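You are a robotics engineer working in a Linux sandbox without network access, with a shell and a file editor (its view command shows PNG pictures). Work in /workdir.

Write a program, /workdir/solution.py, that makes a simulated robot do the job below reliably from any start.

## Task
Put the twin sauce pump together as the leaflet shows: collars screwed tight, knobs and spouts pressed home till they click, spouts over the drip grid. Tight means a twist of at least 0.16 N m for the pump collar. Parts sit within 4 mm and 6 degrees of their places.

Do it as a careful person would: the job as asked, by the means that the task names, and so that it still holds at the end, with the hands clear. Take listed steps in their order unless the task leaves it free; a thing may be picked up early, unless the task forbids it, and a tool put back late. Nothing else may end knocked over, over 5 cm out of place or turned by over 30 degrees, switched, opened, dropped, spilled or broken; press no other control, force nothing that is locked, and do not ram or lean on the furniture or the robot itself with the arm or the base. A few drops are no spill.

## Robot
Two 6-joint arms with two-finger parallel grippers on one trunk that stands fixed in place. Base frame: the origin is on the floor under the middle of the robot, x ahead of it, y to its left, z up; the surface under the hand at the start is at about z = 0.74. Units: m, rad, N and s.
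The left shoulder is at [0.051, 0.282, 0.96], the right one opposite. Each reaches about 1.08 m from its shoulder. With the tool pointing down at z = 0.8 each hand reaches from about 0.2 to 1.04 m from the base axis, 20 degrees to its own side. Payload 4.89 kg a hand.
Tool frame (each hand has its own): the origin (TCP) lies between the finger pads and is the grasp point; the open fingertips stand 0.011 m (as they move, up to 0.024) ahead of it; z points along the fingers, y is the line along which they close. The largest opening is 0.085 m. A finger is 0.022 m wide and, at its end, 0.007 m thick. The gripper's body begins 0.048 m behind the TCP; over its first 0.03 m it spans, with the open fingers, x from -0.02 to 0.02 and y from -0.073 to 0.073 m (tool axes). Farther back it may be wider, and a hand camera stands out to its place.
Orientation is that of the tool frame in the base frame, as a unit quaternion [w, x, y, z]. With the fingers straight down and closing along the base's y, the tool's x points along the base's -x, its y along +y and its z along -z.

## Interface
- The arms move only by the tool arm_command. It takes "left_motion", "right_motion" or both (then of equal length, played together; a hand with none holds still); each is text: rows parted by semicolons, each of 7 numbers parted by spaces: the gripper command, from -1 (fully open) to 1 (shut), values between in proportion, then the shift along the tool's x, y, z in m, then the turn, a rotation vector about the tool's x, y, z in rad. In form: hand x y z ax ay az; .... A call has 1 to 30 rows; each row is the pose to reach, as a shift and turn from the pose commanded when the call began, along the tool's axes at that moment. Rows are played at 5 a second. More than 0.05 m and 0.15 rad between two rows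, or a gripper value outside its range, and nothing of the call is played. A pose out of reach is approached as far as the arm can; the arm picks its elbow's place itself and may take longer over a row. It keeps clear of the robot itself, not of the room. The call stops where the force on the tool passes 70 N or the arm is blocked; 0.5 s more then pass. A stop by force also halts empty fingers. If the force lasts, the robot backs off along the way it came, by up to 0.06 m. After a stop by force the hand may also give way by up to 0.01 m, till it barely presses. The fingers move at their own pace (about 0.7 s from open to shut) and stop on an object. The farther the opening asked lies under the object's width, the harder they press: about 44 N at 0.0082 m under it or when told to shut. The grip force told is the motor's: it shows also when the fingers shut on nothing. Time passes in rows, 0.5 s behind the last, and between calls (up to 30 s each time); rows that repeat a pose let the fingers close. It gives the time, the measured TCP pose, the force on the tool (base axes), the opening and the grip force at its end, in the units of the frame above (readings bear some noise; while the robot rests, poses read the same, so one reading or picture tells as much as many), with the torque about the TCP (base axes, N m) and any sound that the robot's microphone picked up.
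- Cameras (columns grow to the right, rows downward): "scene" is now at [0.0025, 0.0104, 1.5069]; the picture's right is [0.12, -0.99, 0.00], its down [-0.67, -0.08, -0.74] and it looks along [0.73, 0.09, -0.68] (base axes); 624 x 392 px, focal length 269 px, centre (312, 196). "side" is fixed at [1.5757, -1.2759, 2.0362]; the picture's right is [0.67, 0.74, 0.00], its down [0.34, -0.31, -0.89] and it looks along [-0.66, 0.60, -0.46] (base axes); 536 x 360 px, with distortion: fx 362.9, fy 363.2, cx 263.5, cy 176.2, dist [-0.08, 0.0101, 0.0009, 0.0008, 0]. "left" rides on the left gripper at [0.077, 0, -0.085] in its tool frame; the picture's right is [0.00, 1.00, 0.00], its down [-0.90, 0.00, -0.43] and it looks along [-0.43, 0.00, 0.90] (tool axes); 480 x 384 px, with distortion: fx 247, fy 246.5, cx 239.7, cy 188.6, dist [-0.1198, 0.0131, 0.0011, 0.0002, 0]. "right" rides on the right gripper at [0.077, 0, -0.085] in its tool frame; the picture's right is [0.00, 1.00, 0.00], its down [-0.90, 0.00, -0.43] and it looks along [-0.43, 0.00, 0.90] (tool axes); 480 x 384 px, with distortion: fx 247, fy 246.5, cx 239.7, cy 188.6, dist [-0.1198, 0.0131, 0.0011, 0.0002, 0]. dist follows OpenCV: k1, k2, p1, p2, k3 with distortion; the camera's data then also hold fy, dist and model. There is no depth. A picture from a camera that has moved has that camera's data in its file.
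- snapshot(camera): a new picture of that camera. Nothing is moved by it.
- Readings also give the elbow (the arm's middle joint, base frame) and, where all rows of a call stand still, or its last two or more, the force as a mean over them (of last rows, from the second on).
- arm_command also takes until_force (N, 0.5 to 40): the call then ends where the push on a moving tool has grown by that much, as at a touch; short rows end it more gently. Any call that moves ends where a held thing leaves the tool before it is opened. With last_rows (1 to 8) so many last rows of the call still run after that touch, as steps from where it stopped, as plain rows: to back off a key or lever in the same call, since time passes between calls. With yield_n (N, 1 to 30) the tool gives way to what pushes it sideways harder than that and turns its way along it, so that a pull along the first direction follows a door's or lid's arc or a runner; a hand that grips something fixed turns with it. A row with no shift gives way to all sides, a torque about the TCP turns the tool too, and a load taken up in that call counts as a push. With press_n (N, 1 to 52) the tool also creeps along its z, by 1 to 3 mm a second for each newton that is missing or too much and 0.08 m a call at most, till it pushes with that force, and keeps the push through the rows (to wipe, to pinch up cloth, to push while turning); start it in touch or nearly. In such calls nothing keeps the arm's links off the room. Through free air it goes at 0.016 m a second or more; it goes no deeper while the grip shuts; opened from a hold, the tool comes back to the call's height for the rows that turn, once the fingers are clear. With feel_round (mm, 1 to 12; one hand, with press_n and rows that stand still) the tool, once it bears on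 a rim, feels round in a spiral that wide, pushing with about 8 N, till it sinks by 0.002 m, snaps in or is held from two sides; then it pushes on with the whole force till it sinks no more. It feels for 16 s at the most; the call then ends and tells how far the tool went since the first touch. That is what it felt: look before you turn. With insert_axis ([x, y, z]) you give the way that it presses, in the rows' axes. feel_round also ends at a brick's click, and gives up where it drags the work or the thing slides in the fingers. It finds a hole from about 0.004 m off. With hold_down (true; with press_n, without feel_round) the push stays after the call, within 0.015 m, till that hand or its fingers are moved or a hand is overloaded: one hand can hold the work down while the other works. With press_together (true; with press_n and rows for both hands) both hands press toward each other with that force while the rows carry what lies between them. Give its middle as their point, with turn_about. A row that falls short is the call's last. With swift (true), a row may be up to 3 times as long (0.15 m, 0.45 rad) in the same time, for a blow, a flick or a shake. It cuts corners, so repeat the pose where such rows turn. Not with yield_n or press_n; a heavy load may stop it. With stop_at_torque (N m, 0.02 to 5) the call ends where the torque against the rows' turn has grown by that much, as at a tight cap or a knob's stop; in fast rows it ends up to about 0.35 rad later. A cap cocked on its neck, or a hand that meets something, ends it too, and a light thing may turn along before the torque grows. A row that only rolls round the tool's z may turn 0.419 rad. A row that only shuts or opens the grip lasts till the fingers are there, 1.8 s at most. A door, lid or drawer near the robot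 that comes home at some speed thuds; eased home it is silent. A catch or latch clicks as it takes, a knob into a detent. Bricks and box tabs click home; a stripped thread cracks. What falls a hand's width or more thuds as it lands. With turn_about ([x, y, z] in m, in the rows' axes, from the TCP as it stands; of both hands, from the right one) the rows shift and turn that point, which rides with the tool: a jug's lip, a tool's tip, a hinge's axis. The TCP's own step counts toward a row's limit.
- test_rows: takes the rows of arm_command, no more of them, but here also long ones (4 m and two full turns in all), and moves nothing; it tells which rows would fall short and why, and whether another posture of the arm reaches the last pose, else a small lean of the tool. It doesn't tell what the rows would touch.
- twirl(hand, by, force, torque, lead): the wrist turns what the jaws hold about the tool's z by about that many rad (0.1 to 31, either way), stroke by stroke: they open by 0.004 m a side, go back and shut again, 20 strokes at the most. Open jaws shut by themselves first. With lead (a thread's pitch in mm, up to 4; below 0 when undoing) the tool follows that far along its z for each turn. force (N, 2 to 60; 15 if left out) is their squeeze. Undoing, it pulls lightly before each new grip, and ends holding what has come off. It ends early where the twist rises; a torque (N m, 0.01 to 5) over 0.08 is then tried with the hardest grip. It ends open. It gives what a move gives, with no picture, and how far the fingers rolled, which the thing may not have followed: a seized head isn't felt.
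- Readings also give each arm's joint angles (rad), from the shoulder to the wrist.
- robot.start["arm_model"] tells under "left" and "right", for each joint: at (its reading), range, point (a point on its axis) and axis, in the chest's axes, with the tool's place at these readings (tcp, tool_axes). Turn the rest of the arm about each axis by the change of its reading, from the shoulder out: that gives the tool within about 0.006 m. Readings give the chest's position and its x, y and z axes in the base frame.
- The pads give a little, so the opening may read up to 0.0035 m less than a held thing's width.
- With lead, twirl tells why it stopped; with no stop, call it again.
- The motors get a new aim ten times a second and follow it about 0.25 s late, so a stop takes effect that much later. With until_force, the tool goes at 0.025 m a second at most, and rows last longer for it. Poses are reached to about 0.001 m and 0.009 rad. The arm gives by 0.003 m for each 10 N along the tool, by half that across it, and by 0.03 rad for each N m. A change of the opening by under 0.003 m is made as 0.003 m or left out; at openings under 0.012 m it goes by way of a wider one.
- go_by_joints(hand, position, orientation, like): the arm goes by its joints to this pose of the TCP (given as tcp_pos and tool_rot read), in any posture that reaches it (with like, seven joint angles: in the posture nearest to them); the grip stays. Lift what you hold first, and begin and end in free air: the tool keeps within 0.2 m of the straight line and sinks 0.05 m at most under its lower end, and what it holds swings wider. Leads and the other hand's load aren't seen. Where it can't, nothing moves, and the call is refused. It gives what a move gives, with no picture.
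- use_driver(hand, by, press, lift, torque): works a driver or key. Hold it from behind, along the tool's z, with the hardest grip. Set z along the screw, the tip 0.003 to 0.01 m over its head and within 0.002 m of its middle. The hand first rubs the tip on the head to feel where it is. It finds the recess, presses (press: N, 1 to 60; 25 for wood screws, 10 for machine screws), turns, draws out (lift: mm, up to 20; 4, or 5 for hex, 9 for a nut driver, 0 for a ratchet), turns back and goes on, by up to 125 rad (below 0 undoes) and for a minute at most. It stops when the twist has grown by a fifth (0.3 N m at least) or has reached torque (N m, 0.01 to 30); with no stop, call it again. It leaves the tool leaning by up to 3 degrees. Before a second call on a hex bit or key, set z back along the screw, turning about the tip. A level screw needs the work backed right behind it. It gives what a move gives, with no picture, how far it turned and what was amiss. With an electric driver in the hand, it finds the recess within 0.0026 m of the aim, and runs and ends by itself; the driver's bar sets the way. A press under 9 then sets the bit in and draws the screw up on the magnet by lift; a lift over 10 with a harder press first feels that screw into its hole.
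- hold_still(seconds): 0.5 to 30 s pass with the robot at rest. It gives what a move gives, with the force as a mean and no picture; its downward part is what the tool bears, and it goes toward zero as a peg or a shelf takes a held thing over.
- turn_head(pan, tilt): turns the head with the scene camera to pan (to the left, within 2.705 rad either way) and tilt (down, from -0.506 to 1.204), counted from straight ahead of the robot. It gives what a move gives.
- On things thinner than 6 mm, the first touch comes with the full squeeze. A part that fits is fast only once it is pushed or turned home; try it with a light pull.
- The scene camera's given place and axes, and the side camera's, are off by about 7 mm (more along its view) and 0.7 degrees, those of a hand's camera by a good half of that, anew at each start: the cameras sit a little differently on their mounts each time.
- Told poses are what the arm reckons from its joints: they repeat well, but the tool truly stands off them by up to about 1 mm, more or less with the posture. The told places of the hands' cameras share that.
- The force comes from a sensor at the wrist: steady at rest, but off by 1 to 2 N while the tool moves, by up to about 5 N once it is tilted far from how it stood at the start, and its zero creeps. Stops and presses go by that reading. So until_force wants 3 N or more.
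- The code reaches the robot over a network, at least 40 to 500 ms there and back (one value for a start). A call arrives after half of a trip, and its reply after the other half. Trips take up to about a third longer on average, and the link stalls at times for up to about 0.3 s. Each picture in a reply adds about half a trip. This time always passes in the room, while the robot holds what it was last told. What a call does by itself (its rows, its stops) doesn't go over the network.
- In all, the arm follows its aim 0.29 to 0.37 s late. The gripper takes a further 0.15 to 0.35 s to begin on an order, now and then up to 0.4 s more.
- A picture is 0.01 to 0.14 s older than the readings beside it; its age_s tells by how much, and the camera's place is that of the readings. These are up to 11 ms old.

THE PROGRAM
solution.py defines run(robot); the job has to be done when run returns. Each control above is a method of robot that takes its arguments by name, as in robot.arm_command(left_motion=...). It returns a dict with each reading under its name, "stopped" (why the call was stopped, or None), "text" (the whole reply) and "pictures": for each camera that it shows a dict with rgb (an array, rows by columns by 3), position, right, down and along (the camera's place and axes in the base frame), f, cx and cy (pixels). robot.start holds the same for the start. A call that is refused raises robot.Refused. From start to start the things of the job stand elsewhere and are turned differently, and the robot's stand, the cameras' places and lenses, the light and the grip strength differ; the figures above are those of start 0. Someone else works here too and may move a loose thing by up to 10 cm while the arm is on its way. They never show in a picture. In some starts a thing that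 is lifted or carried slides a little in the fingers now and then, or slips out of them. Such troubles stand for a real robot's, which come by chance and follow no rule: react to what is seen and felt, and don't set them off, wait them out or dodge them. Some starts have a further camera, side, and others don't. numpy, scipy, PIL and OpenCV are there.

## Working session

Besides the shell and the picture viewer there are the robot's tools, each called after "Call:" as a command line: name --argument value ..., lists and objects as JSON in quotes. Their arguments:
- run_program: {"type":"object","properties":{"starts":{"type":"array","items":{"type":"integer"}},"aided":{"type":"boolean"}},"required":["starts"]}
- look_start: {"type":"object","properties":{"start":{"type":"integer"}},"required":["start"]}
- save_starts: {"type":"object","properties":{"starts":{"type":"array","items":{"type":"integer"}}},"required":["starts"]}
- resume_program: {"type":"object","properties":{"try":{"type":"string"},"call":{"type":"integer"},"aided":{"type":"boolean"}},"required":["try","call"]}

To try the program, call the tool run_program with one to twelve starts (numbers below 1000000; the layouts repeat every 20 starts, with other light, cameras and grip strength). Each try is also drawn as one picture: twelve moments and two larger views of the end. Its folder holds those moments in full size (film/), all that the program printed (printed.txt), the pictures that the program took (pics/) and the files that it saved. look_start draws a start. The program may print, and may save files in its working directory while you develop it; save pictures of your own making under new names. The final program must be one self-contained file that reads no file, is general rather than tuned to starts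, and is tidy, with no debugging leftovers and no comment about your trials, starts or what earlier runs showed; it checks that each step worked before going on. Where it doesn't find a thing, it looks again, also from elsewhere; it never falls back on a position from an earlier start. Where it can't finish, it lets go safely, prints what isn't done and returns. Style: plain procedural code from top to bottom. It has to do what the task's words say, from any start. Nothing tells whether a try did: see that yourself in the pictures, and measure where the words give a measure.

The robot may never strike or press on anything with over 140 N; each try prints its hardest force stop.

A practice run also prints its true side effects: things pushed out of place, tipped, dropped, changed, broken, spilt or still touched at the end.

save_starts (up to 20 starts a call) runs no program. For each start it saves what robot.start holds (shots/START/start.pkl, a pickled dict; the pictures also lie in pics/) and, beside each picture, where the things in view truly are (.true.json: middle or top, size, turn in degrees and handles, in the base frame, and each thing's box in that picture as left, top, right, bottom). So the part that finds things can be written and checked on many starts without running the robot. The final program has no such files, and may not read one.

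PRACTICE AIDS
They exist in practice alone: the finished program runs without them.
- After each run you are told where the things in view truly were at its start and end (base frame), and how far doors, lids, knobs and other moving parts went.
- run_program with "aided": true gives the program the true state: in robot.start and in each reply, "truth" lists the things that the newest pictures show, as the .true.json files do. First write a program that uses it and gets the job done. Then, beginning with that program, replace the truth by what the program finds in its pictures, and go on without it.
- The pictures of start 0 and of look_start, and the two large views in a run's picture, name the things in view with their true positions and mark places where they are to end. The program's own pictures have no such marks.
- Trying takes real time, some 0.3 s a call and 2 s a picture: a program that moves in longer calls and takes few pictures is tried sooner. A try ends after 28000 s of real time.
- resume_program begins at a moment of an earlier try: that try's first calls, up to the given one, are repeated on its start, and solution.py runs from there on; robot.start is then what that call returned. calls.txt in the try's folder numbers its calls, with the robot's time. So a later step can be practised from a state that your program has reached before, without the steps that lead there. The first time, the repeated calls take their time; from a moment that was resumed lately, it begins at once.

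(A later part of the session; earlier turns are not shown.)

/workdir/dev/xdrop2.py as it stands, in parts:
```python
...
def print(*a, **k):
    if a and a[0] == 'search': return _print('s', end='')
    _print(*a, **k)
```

Call:
run_program --starts '[142,143,144,145,146,147,148,149,150,151,152,153]' --aided false

```text
start 142: the program ran to its end; ended at 1408 s after 673 calls; force stops 0; side effects: none; picture: runs/044_start142/film.png
truly, at the start (base frame, m): sauce pump station middle [0.888, 0.058, 0.815], turned -95.0 degrees; pump cylinder middle [0.899, 0.448, 0.788], turned -87.0 degrees; valve ball middle [0.744, 0.354, 0.753], turned -87.0 degrees; pump spring middle [0.819, 0.443, 0.766], turned -87.0 degrees; pump plunger middle [0.904, 0.363, 0.791], turned -87.0 degrees; portion ring middle [0.739, 0.439, 0.751], turned -87.0 degrees; ketchup sign middle [0.748, 0.269, 0.765], turned -87.0 degrees; pump cylinder middle [0.905, -0.171, 0.788], turned -87.0 degrees; valve ball middle [0.749, -0.263, 0.753], turned -87.0 degrees; pump spring middle [0.825, -0.175, 0.766], turned -87.0 degrees; pump plunger middle [0.909, -0.256, 0.791], turned -87.0 degrees; portion ring middle [0.745, -0.179, 0.751], turned -87.0 degrees; mustard sign middle [0.753, -0.348, 0.765], turned -87.0 degrees; drip pan middle [0.679, 0.351, 0.754], turned -87.0 degrees; drip grid middle [0.684, -0.266, 0.76], turned -87.0 degrees; pump collar middle [0.824, 0.358, 0.752], turned -87.0 degrees
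truly, at the end (base frame, m): sauce pump station middle [0.883, 0.058, 0.815], turned -92.0 degrees; pump cylinder middle [0.936, 0.121, 0.848], turned -92.0 degrees; pump plunger middle [0.936, 0.121, 0.9], turned -92.0 degrees; portion ring middle [0.936, 0.121, 0.903], turned -92.0 degrees; ketchup sign middle [0.981, 0.119, 0.896], turned -92.0 degrees; pump cylinder middle [0.93, -0.009, 0.848], turned -93.0 degrees; pump spring middle [0.929, -0.009, 0.83], turned -93.0 degrees; pump plunger middle [0.93, -0.009, 0.9], turned -93.0 degrees; portion ring middle [0.93, -0.009, 0.903], turned -93.0 degrees; mustard sign middle [0.976, -0.011, 0.896], turned -92.0 degrees; drip pan middle [0.816, 0.06, 0.764], turned -92.0 degrees; drip grid middle [0.815, 0.06, 0.774], turned -92.0 degrees; pump collar middle [0.936, 0.121, 0.888], turned -87.0 degrees; red pump knob middle [0.936, 0.121, 0.95], turned -92.0 degrees; pump spout middle [0.848, 0.125, 0.916], turned -92.0 degrees; pump collar middle [0.93, -0.009, 0.888], turned -82.0 degrees
All parts are fitted.

start 143: the program ran to its end; ended at 1299 s after 702 calls; force stops 0; side effects: none; picture: runs/044_start143/film.png
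truly, at the start (base frame, m): sauce pump station middle [0.893, 0.06, 0.815], turned -95.0 degrees; pump cylinder middle [0.91, 0.44, 0.788], turned -90.0 degrees; valve ball middle [0.75, 0.355, 0.753], turned -90.0 degrees; pump spring middle [0.83, 0.44, 0.766], turned -90.0 degrees; pump plunger middle [0.91, 0.355, 0.791], turned -90.0 degrees; portion ring middle [0.75, 0.44, 0.751], turned -90.0 degrees; ketchup sign middle [0.75, 0.27, 0.765], turned -90.0 degrees; pump cylinder middle [0.91, -0.17, 0.788], turned -90.0 degrees; valve ball middle [0.75, -0.255, 0.753], turned -90.0 degrees; pump spring middle [0.83, -0.17, 0.766], turned -90.0 degrees; pump plunger middle [0.91, -0.255, 0.791], turned -90.0 degrees; portion ring middle [0.75, -0.17, 0.751], turned -90.0 degrees; mustard sign middle [0.75, -0.34, 0.765], turned -90.0 degrees; drip pan middle [0.685, 0.355, 0.754], turned -90.0 degrees; drip grid middle [0.685, -0.255, 0.76], turned -90.0 degrees; pump collar middle [0.83, 0.355, 0.752], turned -90.0 degrees
truly, at the end (base frame, m): sauce pump station middle [0.887, 0.061, 0.815], turned -91.0 degrees; pump cylinder middle [0.938, 0.125, 0.848], turned -93.0 degrees; pump spring middle [0.938, 0.125, 0.83], turned -95.0 degrees; pump plunger middle [0.939, 0.125, 0.9], turned -91.0 degrees; portion ring middle [0.939, 0.125, 0.903], turned -90.0 degrees; ketchup sign middle [0.985, 0.124, 0.896], turned -91.0 degrees; pump cylinder middle [0.936, -0.004, 0.848], turned -91.0 degrees; pump spring middle [0.936, -0.003, 0.83], turned -91.0 degrees; pump plunger middle [0.936, -0.005, 0.9], turned -91.0 degrees; portion ring middle [0.936, -0.005, 0.903], turned -103.0 degrees; mustard sign middle [0.982, -0.006, 0.896], turned -91.0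 degrees; drip pan middle [0.82, 0.062, 0.764], turned -91.0 degrees; drip grid middle [0.82, 0.062, 0.774], turned -91.0 degrees; pump collar middle [0.938, 0.125, 0.888], turned -84.0 degrees; red pump knob middle [0.939, 0.125, 0.95], turned -91.0 degrees; pump spout middle [0.85, 0.127, 0.916], turned -91.0 degrees
All parts are fitted.

start 144: the program ran to its end; ended at 1438 s after 673 calls; force stops 0; side effects: none; picture: runs/044_start144/film.png
truly, at the start (base frame, m): sauce pump station middle [0.957, 0.048, 0.815], turned -92.0 degrees; pump cylinder middle [0.912, 0.439, 0.788], turned -90.0 degrees; valve ball middle [0.752, 0.354, 0.753], turned -90.0 degrees; pump spring middle [0.832, 0.439, 0.766], turned -90.0 degrees; pump plunger middle [0.912, 0.354, 0.791], turned -90.0 degrees; portion ring middle [0.752, 0.439, 0.751], turned -90.0 degrees; ketchup sign middle [0.753, 0.269, 0.765], turned -90.0 degrees; pump cylinder middle [0.91, -0.17, 0.788], turned -90.0 degrees; valve ball middle [0.75, -0.255, 0.753], turned -90.0 degrees; pump spring middle [0.83, -0.17, 0.766], turned -90.0 degrees; pump plunger middle [0.91, -0.255, 0.791], turned -90.0 degrees; portion ring middle [0.75, -0.17, 0.751], turned -90.0 degrees; mustard sign middle [0.75, -0.34, 0.765], turned -90.0 degrees; drip pan middle [0.687, 0.354, 0.754], turned -90.0 degrees; drip grid middle [0.685, -0.255, 0.76], turned -90.0 degrees; pump collar middle [0.832, 0.354, 0.752], turned -90.0 degrees
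truly, at the end (base frame, m): sauce pump station middle [0.954, 0.051, 0.815], turned -91.0 degrees; pump cylinder middle [1.004, 0.115, 0.848], turned -90.0 degrees; pump plunger middle [1.004, 0.115, 0.9], turned -87.0 degrees; portion ring middle [1.005, 0.115, 0.903], turned -94.0 degrees; ketchup sign middle [1.051, 0.115, 0.896], turned -91.0 degrees; pump cylinder middle [1.003, -0.015, 0.848], turned -92.0 degrees; pump spring middle [1.002, -0.014, 0.83], turned -92.0 degrees; pump plunger middle [1.002, -0.015, 0.9], turned -91.0 degrees; portion ring middle [1.003, -0.015, 0.903], turned -91.0 degrees; mustard sign middle [1.048, -0.016, 0.896], turned -91.0 degrees; drip pan middle [0.886, 0.051, 0.764], turned -91.0 degrees; drip grid middle [0.887, 0.053, 0.774], turned -91.0 degrees; pump collar middle [1.005, 0.115, 0.888], turned -86.0 degrees; red pump knob middle [1.004, 0.115, 0.95], turned -90.0 degrees; pump spout middle [0.917, 0.116, 0.916], turned -90.0 degrees; pump collar middle [1.002, -0.015, 0.888], turned -83.0 degrees
All parts are fitted.

start 145: the program ran to its end; ended at 1430 s after 712 calls; force stops 0; side effects: none; picture: runs/044_start145/film.png
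truly, at the start (base frame, m): sauce pump station middle [0.947, 0.061, 0.815], turned -93.0 degrees; pump cylinder middle [0.91, 0.44, 0.788], turned -90.0 degrees; valve ball middle [0.75, 0.355, 0.753], turned -90.0 degrees; pump spring middle [0.83, 0.44, 0.766], turned -90.0 degrees; pump plunger middle [0.91, 0.355, 0.791], turned -90.0 degrees; portion ring middle [0.75, 0.44, 0.751], turned -90.0 degrees; ketchup sign middle [0.75, 0.27, 0.765], turned -90.0 degrees; pump cylinder middle [0.91, -0.17, 0.788], turned -90.0 degrees; valve ball middle [0.75, -0.255, 0.753], turned -90.0 degrees; pump spring middle [0.83, -0.17, 0.766], turned -90.0 degrees; pump plunger middle [0.91, -0.255, 0.791], turned -90.0 degrees; portion ring middle [0.75, -0.17, 0.751], turned -90.0 degrees; mustard sign middle [0.75, -0.34, 0.765], turned -90.0 degrees; drip pan middle [0.685, 0.355, 0.754], turned -90.0 degrees; drip grid middle [0.685, -0.255, 0.76], turned -90.0 degrees; pump collar middle [0.83, 0.355, 0.752], turned -90.0 degrees
truly, at the end (base frame, m): sauce pump station middle [0.942, 0.063, 0.815], turned -90.0 degrees; pump cylinder middle [0.992, 0.127, 0.848], turned -91.0 degrees; pump spring middle [0.992, 0.128, 0.83], turned -90.0 degrees; pump plunger middle [0.992, 0.128, 0.9], turned -94.0 degrees; portion ring middle [0.992, 0.128, 0.903], turned -80.0 degrees; ketchup sign middle [1.037, 0.128, 0.896], turned -90.0 degrees; pump cylinder middle [0.992, -0.001, 0.848], turned -90.0 degrees; pump spring middle [0.992, -0.002, 0.83], turned -90.0 degrees; pump plunger middle [0.993, -0.002, 0.9], turned -90.0 degrees; portion ring middle [0.992, -0.002, 0.903], turned -105.0 degrees; mustard sign middle [1.038, -0.002, 0.896], turned -90.0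 degrees; drip pan middle [0.874, 0.063, 0.764], turned -90.0 degrees; drip grid middle [0.873, 0.062, 0.774], turned -91.0 degrees; pump collar middle [0.992, 0.128, 0.888], turned -83.0 degrees; red pump knob middle [0.992, 0.128, 0.95], turned -89.0 degrees; pump spout middle [0.904, 0.127, 0.916], turned -89.0 degrees
All parts are fitted.

start 146: the program ran to its end; ended at 1477 s after 676 calls; force stops 0; side effects: none; picture: runs/044_start146/film.png
truly, at the start (base frame, m): sauce pump station middle [0.905, 0.068, 0.815], turned -88.0 degrees; pump cylinder middle [0.91, 0.44, 0.788], turned -90.0 degrees; valve ball middle [0.75, 0.355, 0.753], turned -90.0 degrees; pump spring middle [0.83, 0.44, 0.766], turned -90.0 degrees; pump plunger middle [0.91, 0.355, 0.791], turned -90.0 degrees; portion ring middle [0.75, 0.44, 0.751], turned -90.0 degrees; ketchup sign middle [0.75, 0.27, 0.765], turned -90.0 degrees; pump cylinder middle [0.915, -0.183, 0.788], turned -91.0 degrees; valve ball middle [0.753, -0.265, 0.753], turned -91.0 degrees; pump spring middle [0.835, -0.181, 0.766], turned -91.0 degrees; pump plunger middle [0.913, -0.268, 0.791], turned -91.0 degrees; portion ring middle [0.755, -0.18, 0.751], turned -91.0 degrees; mustard sign middle [0.751, -0.35, 0.765], turned -91.0 degrees; drip pan middle [0.685, 0.355, 0.754], turned -90.0 degrees; drip grid middle [0.688, -0.263, 0.76], turned -91.0 degrees; pump collar middle [0.83, 0.355, 0.752], turned -90.0 degrees
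truly, at the end (base frame, m): sauce pump station middle [0.898, 0.068, 0.815], turned -90.0 degrees; pump cylinder middle [0.948, 0.132, 0.848], turned -90.0 degrees; pump spring middle [0.948, 0.133, 0.83], turned -90.0 degrees; pump plunger middle [0.949, 0.133, 0.9], turned -90.0 degrees; portion ring middle [0.948, 0.132, 0.903], turned -90.0 degrees; ketchup sign middle [0.995, 0.132, 0.896], turned -90.0 degrees; pump cylinder middle [0.948, 0.002, 0.848], turned -91.0 degrees; pump plunger middle [0.948, 0.003, 0.9], turned -91.0 degrees; portion ring middle [0.948, 0.003, 0.903], turned -91.0 degrees; mustard sign middle [0.994, 0.003, 0.896], turned -91.0 degrees; drip pan middle [0.831, 0.068, 0.764], turned -90.0 degrees; drip grid middle [0.831, 0.068, 0.774], turned -90.0 degrees; pump collar middle [0.949, 0.133, 0.888], turned -83.0 degrees; red pump knob middle [0.949, 0.133, 0.95], turned -90.0 degrees; pump spout middle [0.861, 0.134, 0.916], turned -91.0 degrees; pump collar middle [0.948, 0.003, 0.888], turned -83.0 degrees
All parts are fitted.

start 147: the program ran to its end; ended at 1282 s after 689 calls; force stops 0; side effects: none; picture: runs/044_start147/film.png
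truly, at the start (base frame, m): sauce pump station middle [0.934, 0.061, 0.815], turned -85.0 degrees; pump cylinder middle [0.913, 0.442, 0.788], turned -92.0 degrees; valve ball middle [0.751, 0.363, 0.753], turned -92.0 degrees; pump spring middle [0.833, 0.445, 0.766], turned -92.0 degrees; pump plunger middle [0.91, 0.358, 0.791], turned -92.0 degrees; portion ring middle [0.753, 0.448, 0.751], turned -92.0 degrees; ketchup sign middle [0.748, 0.278, 0.765], turned -92.0 degrees; pump cylinder middle [0.91, -0.172, 0.788], turned -89.0 degrees; valve ball middle [0.751, -0.259, 0.753], turned -89.0 degrees; pump spring middle [0.83, -0.173, 0.766], turned -89.0 degrees; pump plunger middle [0.911, -0.257, 0.791], turned -89.0 degrees; portion ring middle [0.75, -0.174, 0.751], turned -89.0 degrees; mustard sign middle [0.752, -0.344, 0.765], turned -89.0 degrees; drip pan middle [0.686, 0.365, 0.754], turned -92.0 degrees; drip grid middle [0.686, -0.26, 0.76], turned -89.0 degrees; pump collar middle [0.831, 0.36, 0.752], turned -92.0 degrees
truly, at the end (base frame, m): sauce pump station middle [0.928, 0.063, 0.815], turned -89.0 degrees; pump cylinder middle [0.977, 0.128, 0.848], turned -89.0 degrees; pump spring middle [0.976, 0.128, 0.83], turned -88.0 degrees; pump plunger middle [0.977, 0.128, 0.9], turned -93.0 degrees; portion ring middle [0.977, 0.128, 0.903], turned -90.0 degrees; ketchup sign middle [1.023, 0.129, 0.896], turned -89.0 degrees; pump cylinder middle [0.979, -0.002, 0.848], turned -90.0 degrees; pump spring middle [0.979, -0.003, 0.83], turned -77.0 degrees; pump plunger middle [0.98, -0.002, 0.9], turned -95.0 degrees; portion ring middle [0.979, -0.002, 0.903], turned -90.0 degrees; mustard sign middle [1.025, -0.001, 0.896],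 turned -89.0 degrees; drip pan middle [0.861, 0.061, 0.764], turned -89.0 degrees; drip grid middle [0.862, 0.062, 0.774], turned -89.0 degrees; pump collar middle [0.978, 0.128, 0.888], turned -89.0 degrees; red pump knob middle [0.977, 0.128, 0.95], turned -91.0 degrees; pump spout middle [0.89, 0.127, 0.916], turned -89.0 degrees
All parts are fitted.

start 148: the program ran to its end; ended at 1309 s after 678 calls; force stops 0; side effects: none; picture: runs/044_start148/film.png
truly, at the start (base frame, m): sauce pump station middle [0.916, 0.057, 0.815], turned -83.0 degrees; pump cylinder middle [0.909, 0.44, 0.788], turned -90.0 degrees; valve ball middle [0.748, 0.356, 0.753], turned -90.0 degrees; pump spring middle [0.829, 0.441, 0.766], turned -90.0 degrees; pump plunger middle [0.908, 0.355, 0.791], turned -90.0 degrees; portion ring middle [0.749, 0.441, 0.751], turned -90.0 degrees; ketchup sign middle [0.748, 0.271, 0.765], turned -90.0 degrees; pump cylinder middle [0.91, -0.17, 0.788], turned -90.0 degrees; valve ball middle [0.75, -0.255, 0.753], turned -90.0 degrees; pump spring middle [0.83, -0.17, 0.766], turned -90.0 degrees; pump plunger middle [0.91, -0.255, 0.791], turned -90.0 degrees; portion ring middle [0.75, -0.17, 0.751], turned -90.0 degrees; mustard sign middle [0.75, -0.34, 0.765], turned -90.0 degrees; drip pan middle [0.683, 0.357, 0.754], turned -90.0 degrees; drip grid middle [0.685, -0.255, 0.76], turned -90.0 degrees; pump collar middle [0.828, 0.356, 0.752], turned -90.0 degrees
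truly, at the end (base frame, m): sauce pump station middle [0.91, 0.058, 0.815], turned -87.0 degrees; pump cylinder middle [0.957, 0.126, 0.848], turned -88.0 degrees; pump plunger middle [0.956, 0.125, 0.9], turned -87.0 degrees; portion ring middle [0.956, 0.126, 0.903], turned -87.0 degrees; ketchup sign middle [1.003, 0.128, 0.896], turned -87.0 degrees; pump cylinder middle [0.963, -0.003, 0.848], turned -88.0 degrees; pump spring middle [0.964, -0.004, 0.83], turned -88.0 degrees; pump plunger middle [0.963, -0.004, 0.9], turned -88.0 degrees; portion ring middle [0.963, -0.004, 0.903], turned -87.0 degrees; mustard sign middle [1.009, -0.001, 0.896], turned -87.0 degrees; drip pan middle [0.842, 0.055, 0.764], turned -87.0 degrees; drip grid middle [0.843, 0.056, 0.774], turned -87.0 degrees; pump collar middle [0.957, 0.126, 0.888], turned -79.0 degrees; red pump knob middle [0.956, 0.125, 0.95], turned -87.0 degrees; pump spout middle [0.869, 0.121, 0.916], turned -87.0 degrees; pump collar middle [0.963, -0.004, 0.888], turned -88.0 degrees
All parts are fitted.

start 149: the program ran to its end; ended at 1528 s after 700 calls; force stops 0; side effects: none; picture: runs/044_start149/film.png
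truly, at the start (base frame, m): sauce pump station middle [0.905, 0.051, 0.815], turned -89.0 degrees; pump cylinder middle [0.91, 0.44, 0.788], turned -90.0 degrees; valve ball middle [0.75, 0.355, 0.753], turned -90.0 degrees; pump spring middle [0.83, 0.44, 0.766], turned -90.0 degrees; pump plunger middle [0.91, 0.355, 0.791], turned -90.0 degrees; portion ring middle [0.75, 0.44, 0.751], turned -90.0 degrees; ketchup sign middle [0.75, 0.27, 0.765], turned -90.0 degrees; pump cylinder middle [0.91, -0.17, 0.788], turned -90.0 degrees; valve ball middle [0.75, -0.255, 0.753], turned -90.0 degrees; pump spring middle [0.83, -0.17, 0.766], turned -90.0 degrees; pump plunger middle [0.91, -0.255, 0.791], turned -90.0 degrees; portion ring middle [0.75, -0.17, 0.751], turned -90.0 degrees; mustard sign middle [0.75, -0.34, 0.765], turned -90.0 degrees; drip pan middle [0.685, 0.355, 0.754], turned -90.0 degrees; drip grid middle [0.685, -0.255, 0.76], turned -90.0 degrees; pump collar middle [0.83, 0.355, 0.752], turned -90.0 degrees
truly, at the end (base frame, m): sauce pump station middle [0.903, 0.051, 0.815], turned -89.0 degrees; pump cylinder middle [0.951, 0.118, 0.848], turned -89.0 degrees; pump plunger middle [0.952, 0.117, 0.9], turned -89.0 degrees; portion ring middle [0.951, 0.117, 0.903], turned -89.0 degrees; ketchup sign middle [0.998, 0.117, 0.896], turned -89.0 degrees; pump cylinder middle [0.954, -0.013, 0.848], turned -90.0 degrees; pump plunger middle [0.953, -0.012, 0.9], turned -89.0 degrees; portion ring middle [0.953, -0.012, 0.903], turned -90.0 degrees; mustard sign middle [0.999, -0.013, 0.896], turned -89.0 degrees; drip pan middle [0.836, 0.05, 0.764], turned -89.0 degrees; drip grid middle [0.835, 0.05, 0.774], turned -89.0 degrees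; pump collar middle [0.952, 0.117, 0.888], turned -82.0 degrees; red pump knob middle [0.952, 0.117, 0.95], turned -89.0 degrees; pump spout middle [0.864, 0.116, 0.916], turned -89.0 degrees; pump collar middle [0.954, -0.013, 0.888], turned -80.0 degrees; yellow pump knob middle [0.953, -0.012, 0.95], turned -89.0 degrees
All parts are fitted.

start 150: the program ran to its end; ended at 1559 s after 698 calls; force stops 0; side effects: none; picture: runs/044_start150/film.png
truly, at the start (base frame, m): sauce pump station middle [0.942, 0.054, 0.815], turned -84.0 degrees; pump cylinder middle [0.91, 0.44, 0.788], turned -90.0 degrees; valve ball middle [0.75, 0.355, 0.753], turned -90.0 degrees; pump spring middle [0.83, 0.44, 0.766], turned -90.0 degrees; pump plunger middle [0.91, 0.355, 0.791], turned -90.0 degrees; portion ring middle [0.75, 0.44, 0.751], turned -90.0 degrees; ketchup sign middle [0.75, 0.27, 0.765], turned -90.0 degrees; pump cylinder middle [0.91, -0.17, 0.788], turned -90.0 degrees; valve ball middle [0.75, -0.255, 0.753], turned -90.0 degrees; pump spring middle [0.83, -0.17, 0.766], turned -90.0 degrees; pump plunger middle [0.91, -0.255, 0.791], turned -90.0 degrees; portion ring middle [0.75, -0.17, 0.751], turned -90.0 degrees; mustard sign middle [0.75, -0.34, 0.765], turned -90.0 degrees; drip pan middle [0.685, 0.355, 0.754], turned -90.0 degrees; drip grid middle [0.685, -0.255, 0.76], turned -90.0 degrees; pump collar middle [0.83, 0.355, 0.752], turned -90.0 degrees
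truly, at the end (base frame, m): sauce pump station middle [0.937, 0.057, 0.815], turned -87.0 degrees; pump cylinder middle [0.983, 0.124, 0.848], turned -85.0 degrees; pump plunger middle [0.984, 0.124, 0.9], turned -87.0 degrees; portion ring middle [0.983, 0.123, 0.903], turned -86.0 degrees; ketchup sign middle [1.031, 0.126, 0.896], turned -87.0 degrees; pump cylinder middle [0.991, -0.006, 0.848], turned -88.0 degrees; pump spring middle [0.99, -0.005, 0.83], turned -87.0 degrees; pump plunger middle [0.99, -0.006, 0.9], turned -87.0 degrees; portion ring middle [0.99, -0.005, 0.903], turned -87.0 degrees; mustard sign middle [1.037, -0.003, 0.896], turned -87.0 degrees; drip pan middle [0.87, 0.052, 0.764], turned -87.0 degrees; drip grid middle [0.87, 0.053, 0.774], turned -87.0 degrees; pump collar middle [0.984, 0.124, 0.888], turned -81.0 degrees; red pump knob middle [0.984, 0.124, 0.95], turned -87.0 degrees; pump spout middle [0.896, 0.12, 0.916], turned -88.0 degrees; pump collar middle [0.99, -0.006, 0.888], turned 145.0 degrees
All parts are fitted.

start 151: the program ran to its end; ended at 1403 s after 677 calls; force stops 0; side effects: none; picture: runs/044_start151/film.png
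truly, at the start (base frame, m): sauce pump station middle [0.892, 0.059, 0.815], turned -88.0 degrees; pump cylinder middle [0.91, 0.44, 0.788], turned -90.0 degrees; valve ball middle [0.75, 0.355, 0.753], turned -90.0 degrees; pump spring middle [0.83, 0.44, 0.766], turned -90.0 degrees; pump plunger middle [0.91, 0.355, 0.791], turned -90.0 degrees; portion ring middle [0.75, 0.44, 0.751], turned -90.0 degrees; ketchup sign middle [0.75, 0.27, 0.765], turned -90.0 degrees; pump cylinder middle [0.915, -0.17, 0.788], turned -90.0 degrees; valve ball middle [0.755, -0.255, 0.753], turned -90.0 degrees; pump spring middle [0.835, -0.17, 0.766], turned -90.0 degrees; pump plunger middle [0.915, -0.255, 0.791], turned -90.0 degrees; portion ring middle [0.755, -0.17, 0.751], turned -90.0 degrees; mustard sign middle [0.755, -0.34, 0.765], turned -90.0 degrees; drip pan middle [0.685, 0.355, 0.754], turned -90.0 degrees; drip grid middle [0.69, -0.255, 0.76], turned -90.0 degrees; pump collar middle [0.83, 0.355, 0.752], turned -90.0 degrees
truly, at the end (base frame, m): sauce pump station middle [0.886, 0.06, 0.815], turned -87.0 degrees; pump cylinder middle [0.932, 0.128, 0.848], turned -86.0 degrees; pump spring middle [0.932, 0.129, 0.83], turned -91.0 degrees; pump plunger middle [0.933, 0.127, 0.9], turned -88.0 degrees; portion ring middle [0.933, 0.126, 0.903], turned -87.0 degrees; ketchup sign middle [0.979, 0.129, 0.896], turned -87.0 degrees; pump cylinder middle [0.939, -0.002, 0.848], turned -87.0 degrees; pump spring middle [0.938, -0.002, 0.83], turned -113.0 degrees; pump plunger middle [0.939, -0.002, 0.9], turned -95.0 degrees; portion ring middle [0.939, -0.002, 0.903], turned -87.0 degrees; mustard sign middle [0.985, 0.0, 0.896], turned -87.0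 degrees; drip pan middle [0.819, 0.056, 0.764], turned -87.0 degrees; drip grid middle [0.818, 0.057, 0.774], turned -87.0 degrees; pump collar middle [0.933, 0.127, 0.888], turned -80.0 degrees; red pump knob middle [0.933, 0.127, 0.95], turned -87.0 degrees; pump spout middle [0.845, 0.123, 0.916], turned -87.0 degrees
All parts are fitted.

start 152: the program ran to its end; ended at 1283 s after 673 calls; force stops 0; side effects: none; picture: runs/044_start152/film.png
truly, at the start (base frame, m): sauce pump station middle [0.877, 0.049, 0.815], turned -93.0 degrees; pump cylinder middle [0.91, 0.44, 0.788], turned -90.0 degrees; valve ball middle [0.75, 0.355, 0.753], turned -90.0 degrees; pump spring middle [0.83, 0.44, 0.766], turned -90.0 degrees; pump plunger middle [0.91, 0.355, 0.791], turned -90.0 degrees; portion ring middle [0.75, 0.44, 0.751], turned -90.0 degrees; ketchup sign middle [0.75, 0.27, 0.765], turned -90.0 degrees; pump cylinder middle [0.906, -0.167, 0.788], turned -87.0 degrees; valve ball middle [0.751, -0.261, 0.753], turned -87.0 degrees; pump spring middle [0.826, -0.172, 0.766], turned -87.0 degrees; pump plunger middle [0.911, -0.252, 0.791], turned -87.0 degrees; portion ring middle [0.746, -0.176, 0.751], turned -87.0 degrees; mustard sign middle [0.755, -0.346, 0.765], turned -87.0 degrees; drip pan middle [0.685, 0.355, 0.754], turned -90.0 degrees; drip grid middle [0.686, -0.264, 0.76], turned -87.0 degrees; pump collar middle [0.83, 0.355, 0.752], turned -90.0 degrees
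truly, at the end (base frame, m): sauce pump station middle [0.871, 0.05, 0.815], turned -90.0 degrees; pump cylinder middle [0.921, 0.114, 0.848], turned -91.0 degrees; pump spring middle [0.921, 0.113, 0.83], turned -86.0 degrees; pump plunger middle [0.922, 0.114, 0.9], turned -90.0 degrees; portion ring middle [0.921, 0.114, 0.903], turned -90.0 degrees; ketchup sign middle [0.967, 0.114, 0.896], turned -90.0 degrees; pump cylinder middle [0.92, -0.015, 0.848], turned -88.0 degrees; pump plunger middle [0.92, -0.016, 0.9], turned -90.0 degrees; portion ring middle [0.92, -0.016, 0.903], turned -91.0 degrees; mustard sign middle [0.966, -0.015, 0.896], turned -90.0 degrees; drip pan middle [0.803, 0.05, 0.764], turned -91.0 degrees; drip grid middle [0.803, 0.051, 0.774], turned -92.0 degrees; pump collar middle [0.921, 0.115, 0.888], turned -83.0 degrees; red pump knob middle [0.922, 0.114, 0.95], turned -90.0 degrees; pump spout middle [0.833, 0.115, 0.916], turned -90.0 degrees; pump collar middle [0.921, -0.015, 0.888], turned -82.0 degrees
All parts are fitted.

start 153: the program ran to its end; ended at 1467 s after 709 calls; force stops 0; side effects: none; picture: runs/044_start153/film.png
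truly, at the start (base frame, m): sauce pump station middle [1.0, 0.056, 0.815], turned -80.0 degrees; pump cylinder middle [0.91, 0.44, 0.788], turned -90.0 degrees; pump spring middle [0.83, 0.44, 0.766], turned -90.0 degrees; pump plunger middle [0.91, 0.355, 0.791], turned -90.0 degrees; portion ring middle [0.75, 0.44, 0.751], turned -90.0 degrees; ketchup sign middle [0.75, 0.27, 0.765], turned -90.0 degrees; pump cylinder middle [0.916, -0.182, 0.788], turned -91.0 degrees; valve ball middle [0.755, -0.265, 0.753], turned -91.0 degrees; pump spring middle [0.836, -0.181, 0.766], turned -91.0 degrees; pump plunger middle [0.915, -0.267, 0.791], turned -91.0 degrees; portion ring middle [0.756, -0.18, 0.751], turned -91.0 degrees; mustard sign middle [0.754, -0.35, 0.765], turned -91.0 degrees; drip pan middle [0.685, 0.355, 0.754], turned -90.0 degrees; drip grid middle [0.69, -0.264, 0.76], turned -91.0 degrees; pump collar middle [0.83, 0.355, 0.752], turned -90.0 degrees; red pump knob middle [0.807, 0.27, 0.756], turned -90.0 degrees
truly, at the end (base frame, m): sauce pump station middle [0.999, 0.058, 0.815], turned -88.0 degrees; pump cylinder middle [1.047, 0.124, 0.848], turned -82.0 degrees; pump plunger middle [1.047, 0.124, 0.9], turned -89.0 degrees; portion ring middle [1.046, 0.124, 0.903], turned -88.0 degrees; ketchup sign middle [1.093, 0.125, 0.896], turned -88.0 degrees; pump cylinder middle [1.05, -0.005, 0.848], turned -88.0 degrees; pump plunger middle [1.05, -0.005, 0.9], turned -89.0 degrees; portion ring middle [1.049, -0.005, 0.903], turned -88.0 degrees; mustard sign middle [1.096, -0.004, 0.896], turned -88.0 degrees; drip pan middle [0.931, 0.055, 0.764], turned -88.0 degrees; drip grid middle [0.931, 0.057, 0.774], turned -88.0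 degrees; pump collar middle [1.047, 0.124, 0.888], turned 101.0 degrees; red pump knob middle [1.047, 0.124, 0.95], turned -97.0 degrees; pump spout middle [0.959, 0.122, 0.916], turned -88.0 degrees; pump collar middle [1.051, -0.005, 0.888], turned -81.0 degrees; yellow pump knob middle [1.05, -0.005, 0.95], turned -89.0 degrees
All parts are fitted.
```

```bash
cd /workdir; cmp solution.py bak/sol_w10_a.py && echo same; cmp solution.py runs/044_start142/solution.py && echo same_as_run; ls runs/044_start142 runs/044_start142/film; ls runs/044_start142/pics | tail -6; python3 -c "
from PIL import Image
print(Image.open('runs/044_start142/film.png').size)"; for d in runs/044_*; do echo -n "$d: "; cat $d/printed.txt | tr '\n' ' '; echo; done; cat dev/lib.py
```

```text
same
same_as_run
runs/044_start142:
calls.txt
film
film.png
pics
printed.txt
solution.py

runs/044_start142/film:
00_0s.png
01_44s.png
02_96s.png
03_142s.png
04_204s.png
05_284s.png
06_442s.png
07_613s.png
08_902s.png
09_1054s.png
10_1232s.png
11_1408s.png
702_left.json
702_left.png
726_right.json
726_right.png
728_right.json
728_right.png
(1280, 1000)
runs/044_start142: All parts are fitted. 
runs/044_start143: All parts are fitted. 
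runs/044_start144: All parts are fitted. 
runs/044_start145: All parts are fitted. 
runs/044_start146: All parts are fitted. 
runs/044_start147: All parts are fitted. 
runs/044_start148: All parts are fitted. 
runs/044_start149: All parts are fitted. 
runs/044_start150: All parts are fitted. 
runs/044_start151: All parts are fitted. 
runs/044_start152: All parts are fitted. 
runs/044_start153: All parts are fitted. 
exec(open('pf.py').read())
def cases(run='021'):
    out=[]
    for d in sorted(glob.glob(f'/workdir/runs/{run}_*')):
        cur=None
        for l in open(d+'/log.txt'):
            f=lambda s:np.array(s.replace(',',' ').split(),float)
            a=re.findall(r'\[([^\]]*)\]',l)
            if l.startswith('STEP'): cur=dict(d=d,hand=l.split()[1],name=l.split()[2],views=[],drop=False,c=None)
            elif l.startswith('  DROPPED'): cur['drop']=True; cur['at']=f(a[0])*MM; out.append(cur)
            elif 'look v' in l and cur and cur['drop']: cur['views'].append(int(l.split()[1][1:]))
            elif l.startswith('  LIES'): cur['c']=f(a[0]); cur['tilt']=int(re.search(r'\] \S+ (\d+) \[',l).group(1)); cur['yaw']=float(re.search(r'\] (\S+) \d+ \[',l).group(1))
    return out
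def crop(v,c,half=0.055,size=260):
    px=project(v,np.array([c]))[0]; h=half*v['focal'][0]/np.linalg.norm(c-v['place']); s=size/2/h
    M=np.array([[-s,0,size/2+s*px[0]],[0,-s,size/2+s*px[1]]])
    return cv2.warpAffine(v['rgb'],M,(size,size),flags=cv2.INTER_CUBIC)
def tagged(d,tag):
    out=[];on=None
    for l in open(d+'/log.txt'):
        if l.startswith('STEP'): cur=tuple(l.split()[1:3])
        if l.startswith(tag): on=l
        elif on and 'look v' in l: out.append((int(l.split()[1][1:]),cur,on)); on=None
    return out
```

View /workdir/runs/044_start153/film.png

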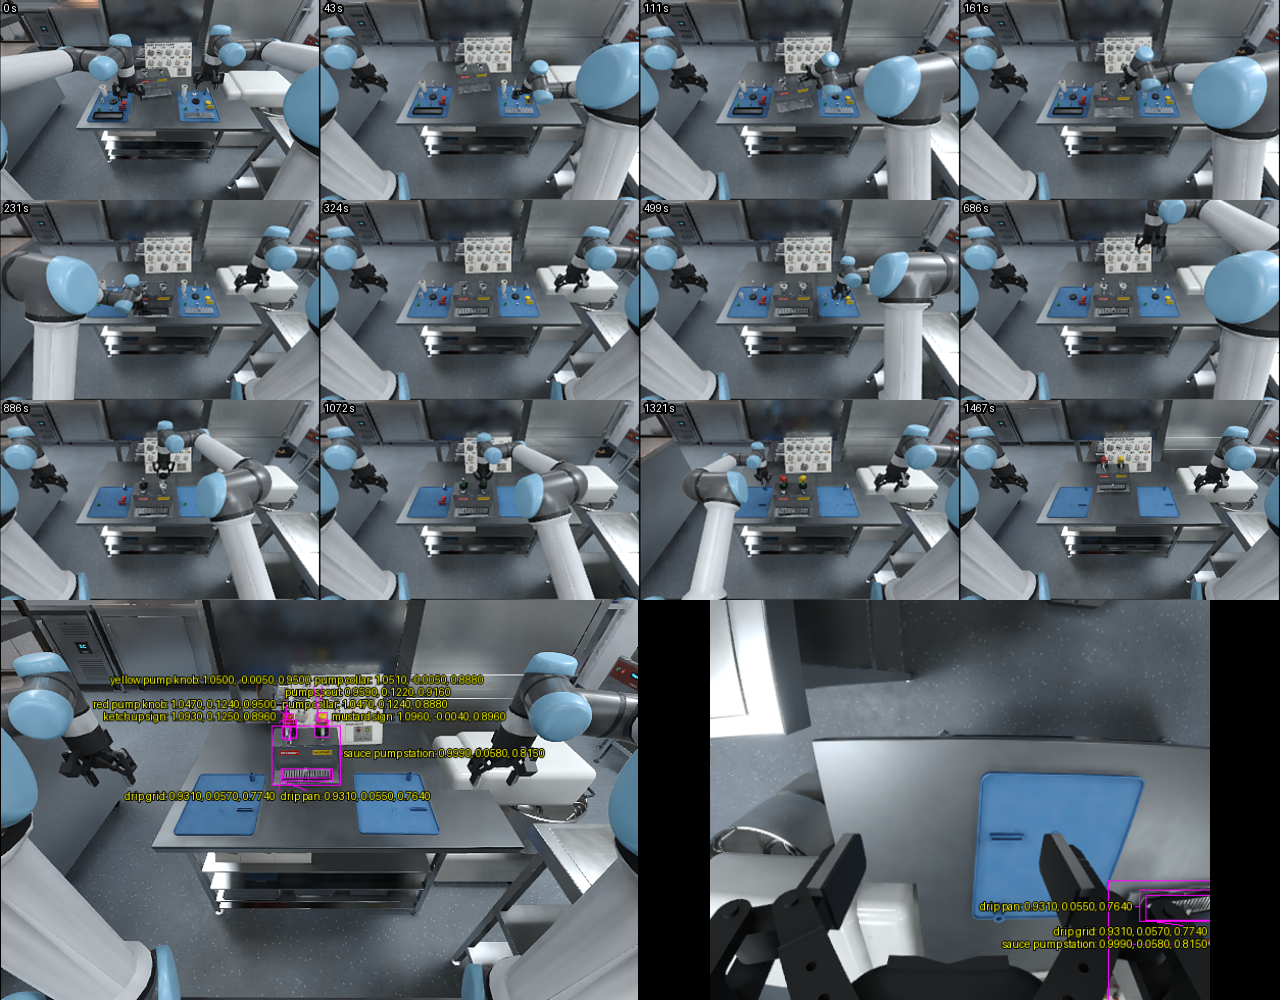

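```bash
cd /workdir; cat runs/044_start142/pics/728_right.json | head -c 900; echo; python3 - <<'EOF'
import glob, cv2, numpy as np
ims = []
for d in sorted(glob.glob('/workdir/runs/044_*')):
    p = sorted(glob.glob(d + '/pics/*_right.png'), key=lambda s: int(s.split('/')[-1].split('_')[0]))
    im = cv2.imread(p[-1])[::-1, ::-1].copy()
    cv2.putText(im, d[-3:], (5, 25), 0, 0.8, (0, 255, 255), 2)
    ims.append(im)
cv2.imwrite('/workdir/pics/a.png', np.vstack([np.hstack(ims[i:i + 4]) for i in (0, 4, 8)]))
EOF
```

```text
{"position": [0.6715, 0.0202, 1.0526], "right": [0.0062, 1.0, 0.0013], "down": [0.6997, -0.0053, 0.7145], "along": [0.7144, -0.0034, -0.6997], "f": 247.0, "cx": 239.7, "cy": 188.6, "fy": 246.5, "dist": [-0.1198, 0.0131, 0.0011, 0.0002, 0], "model": "radial", "age_s": 0.042}
```

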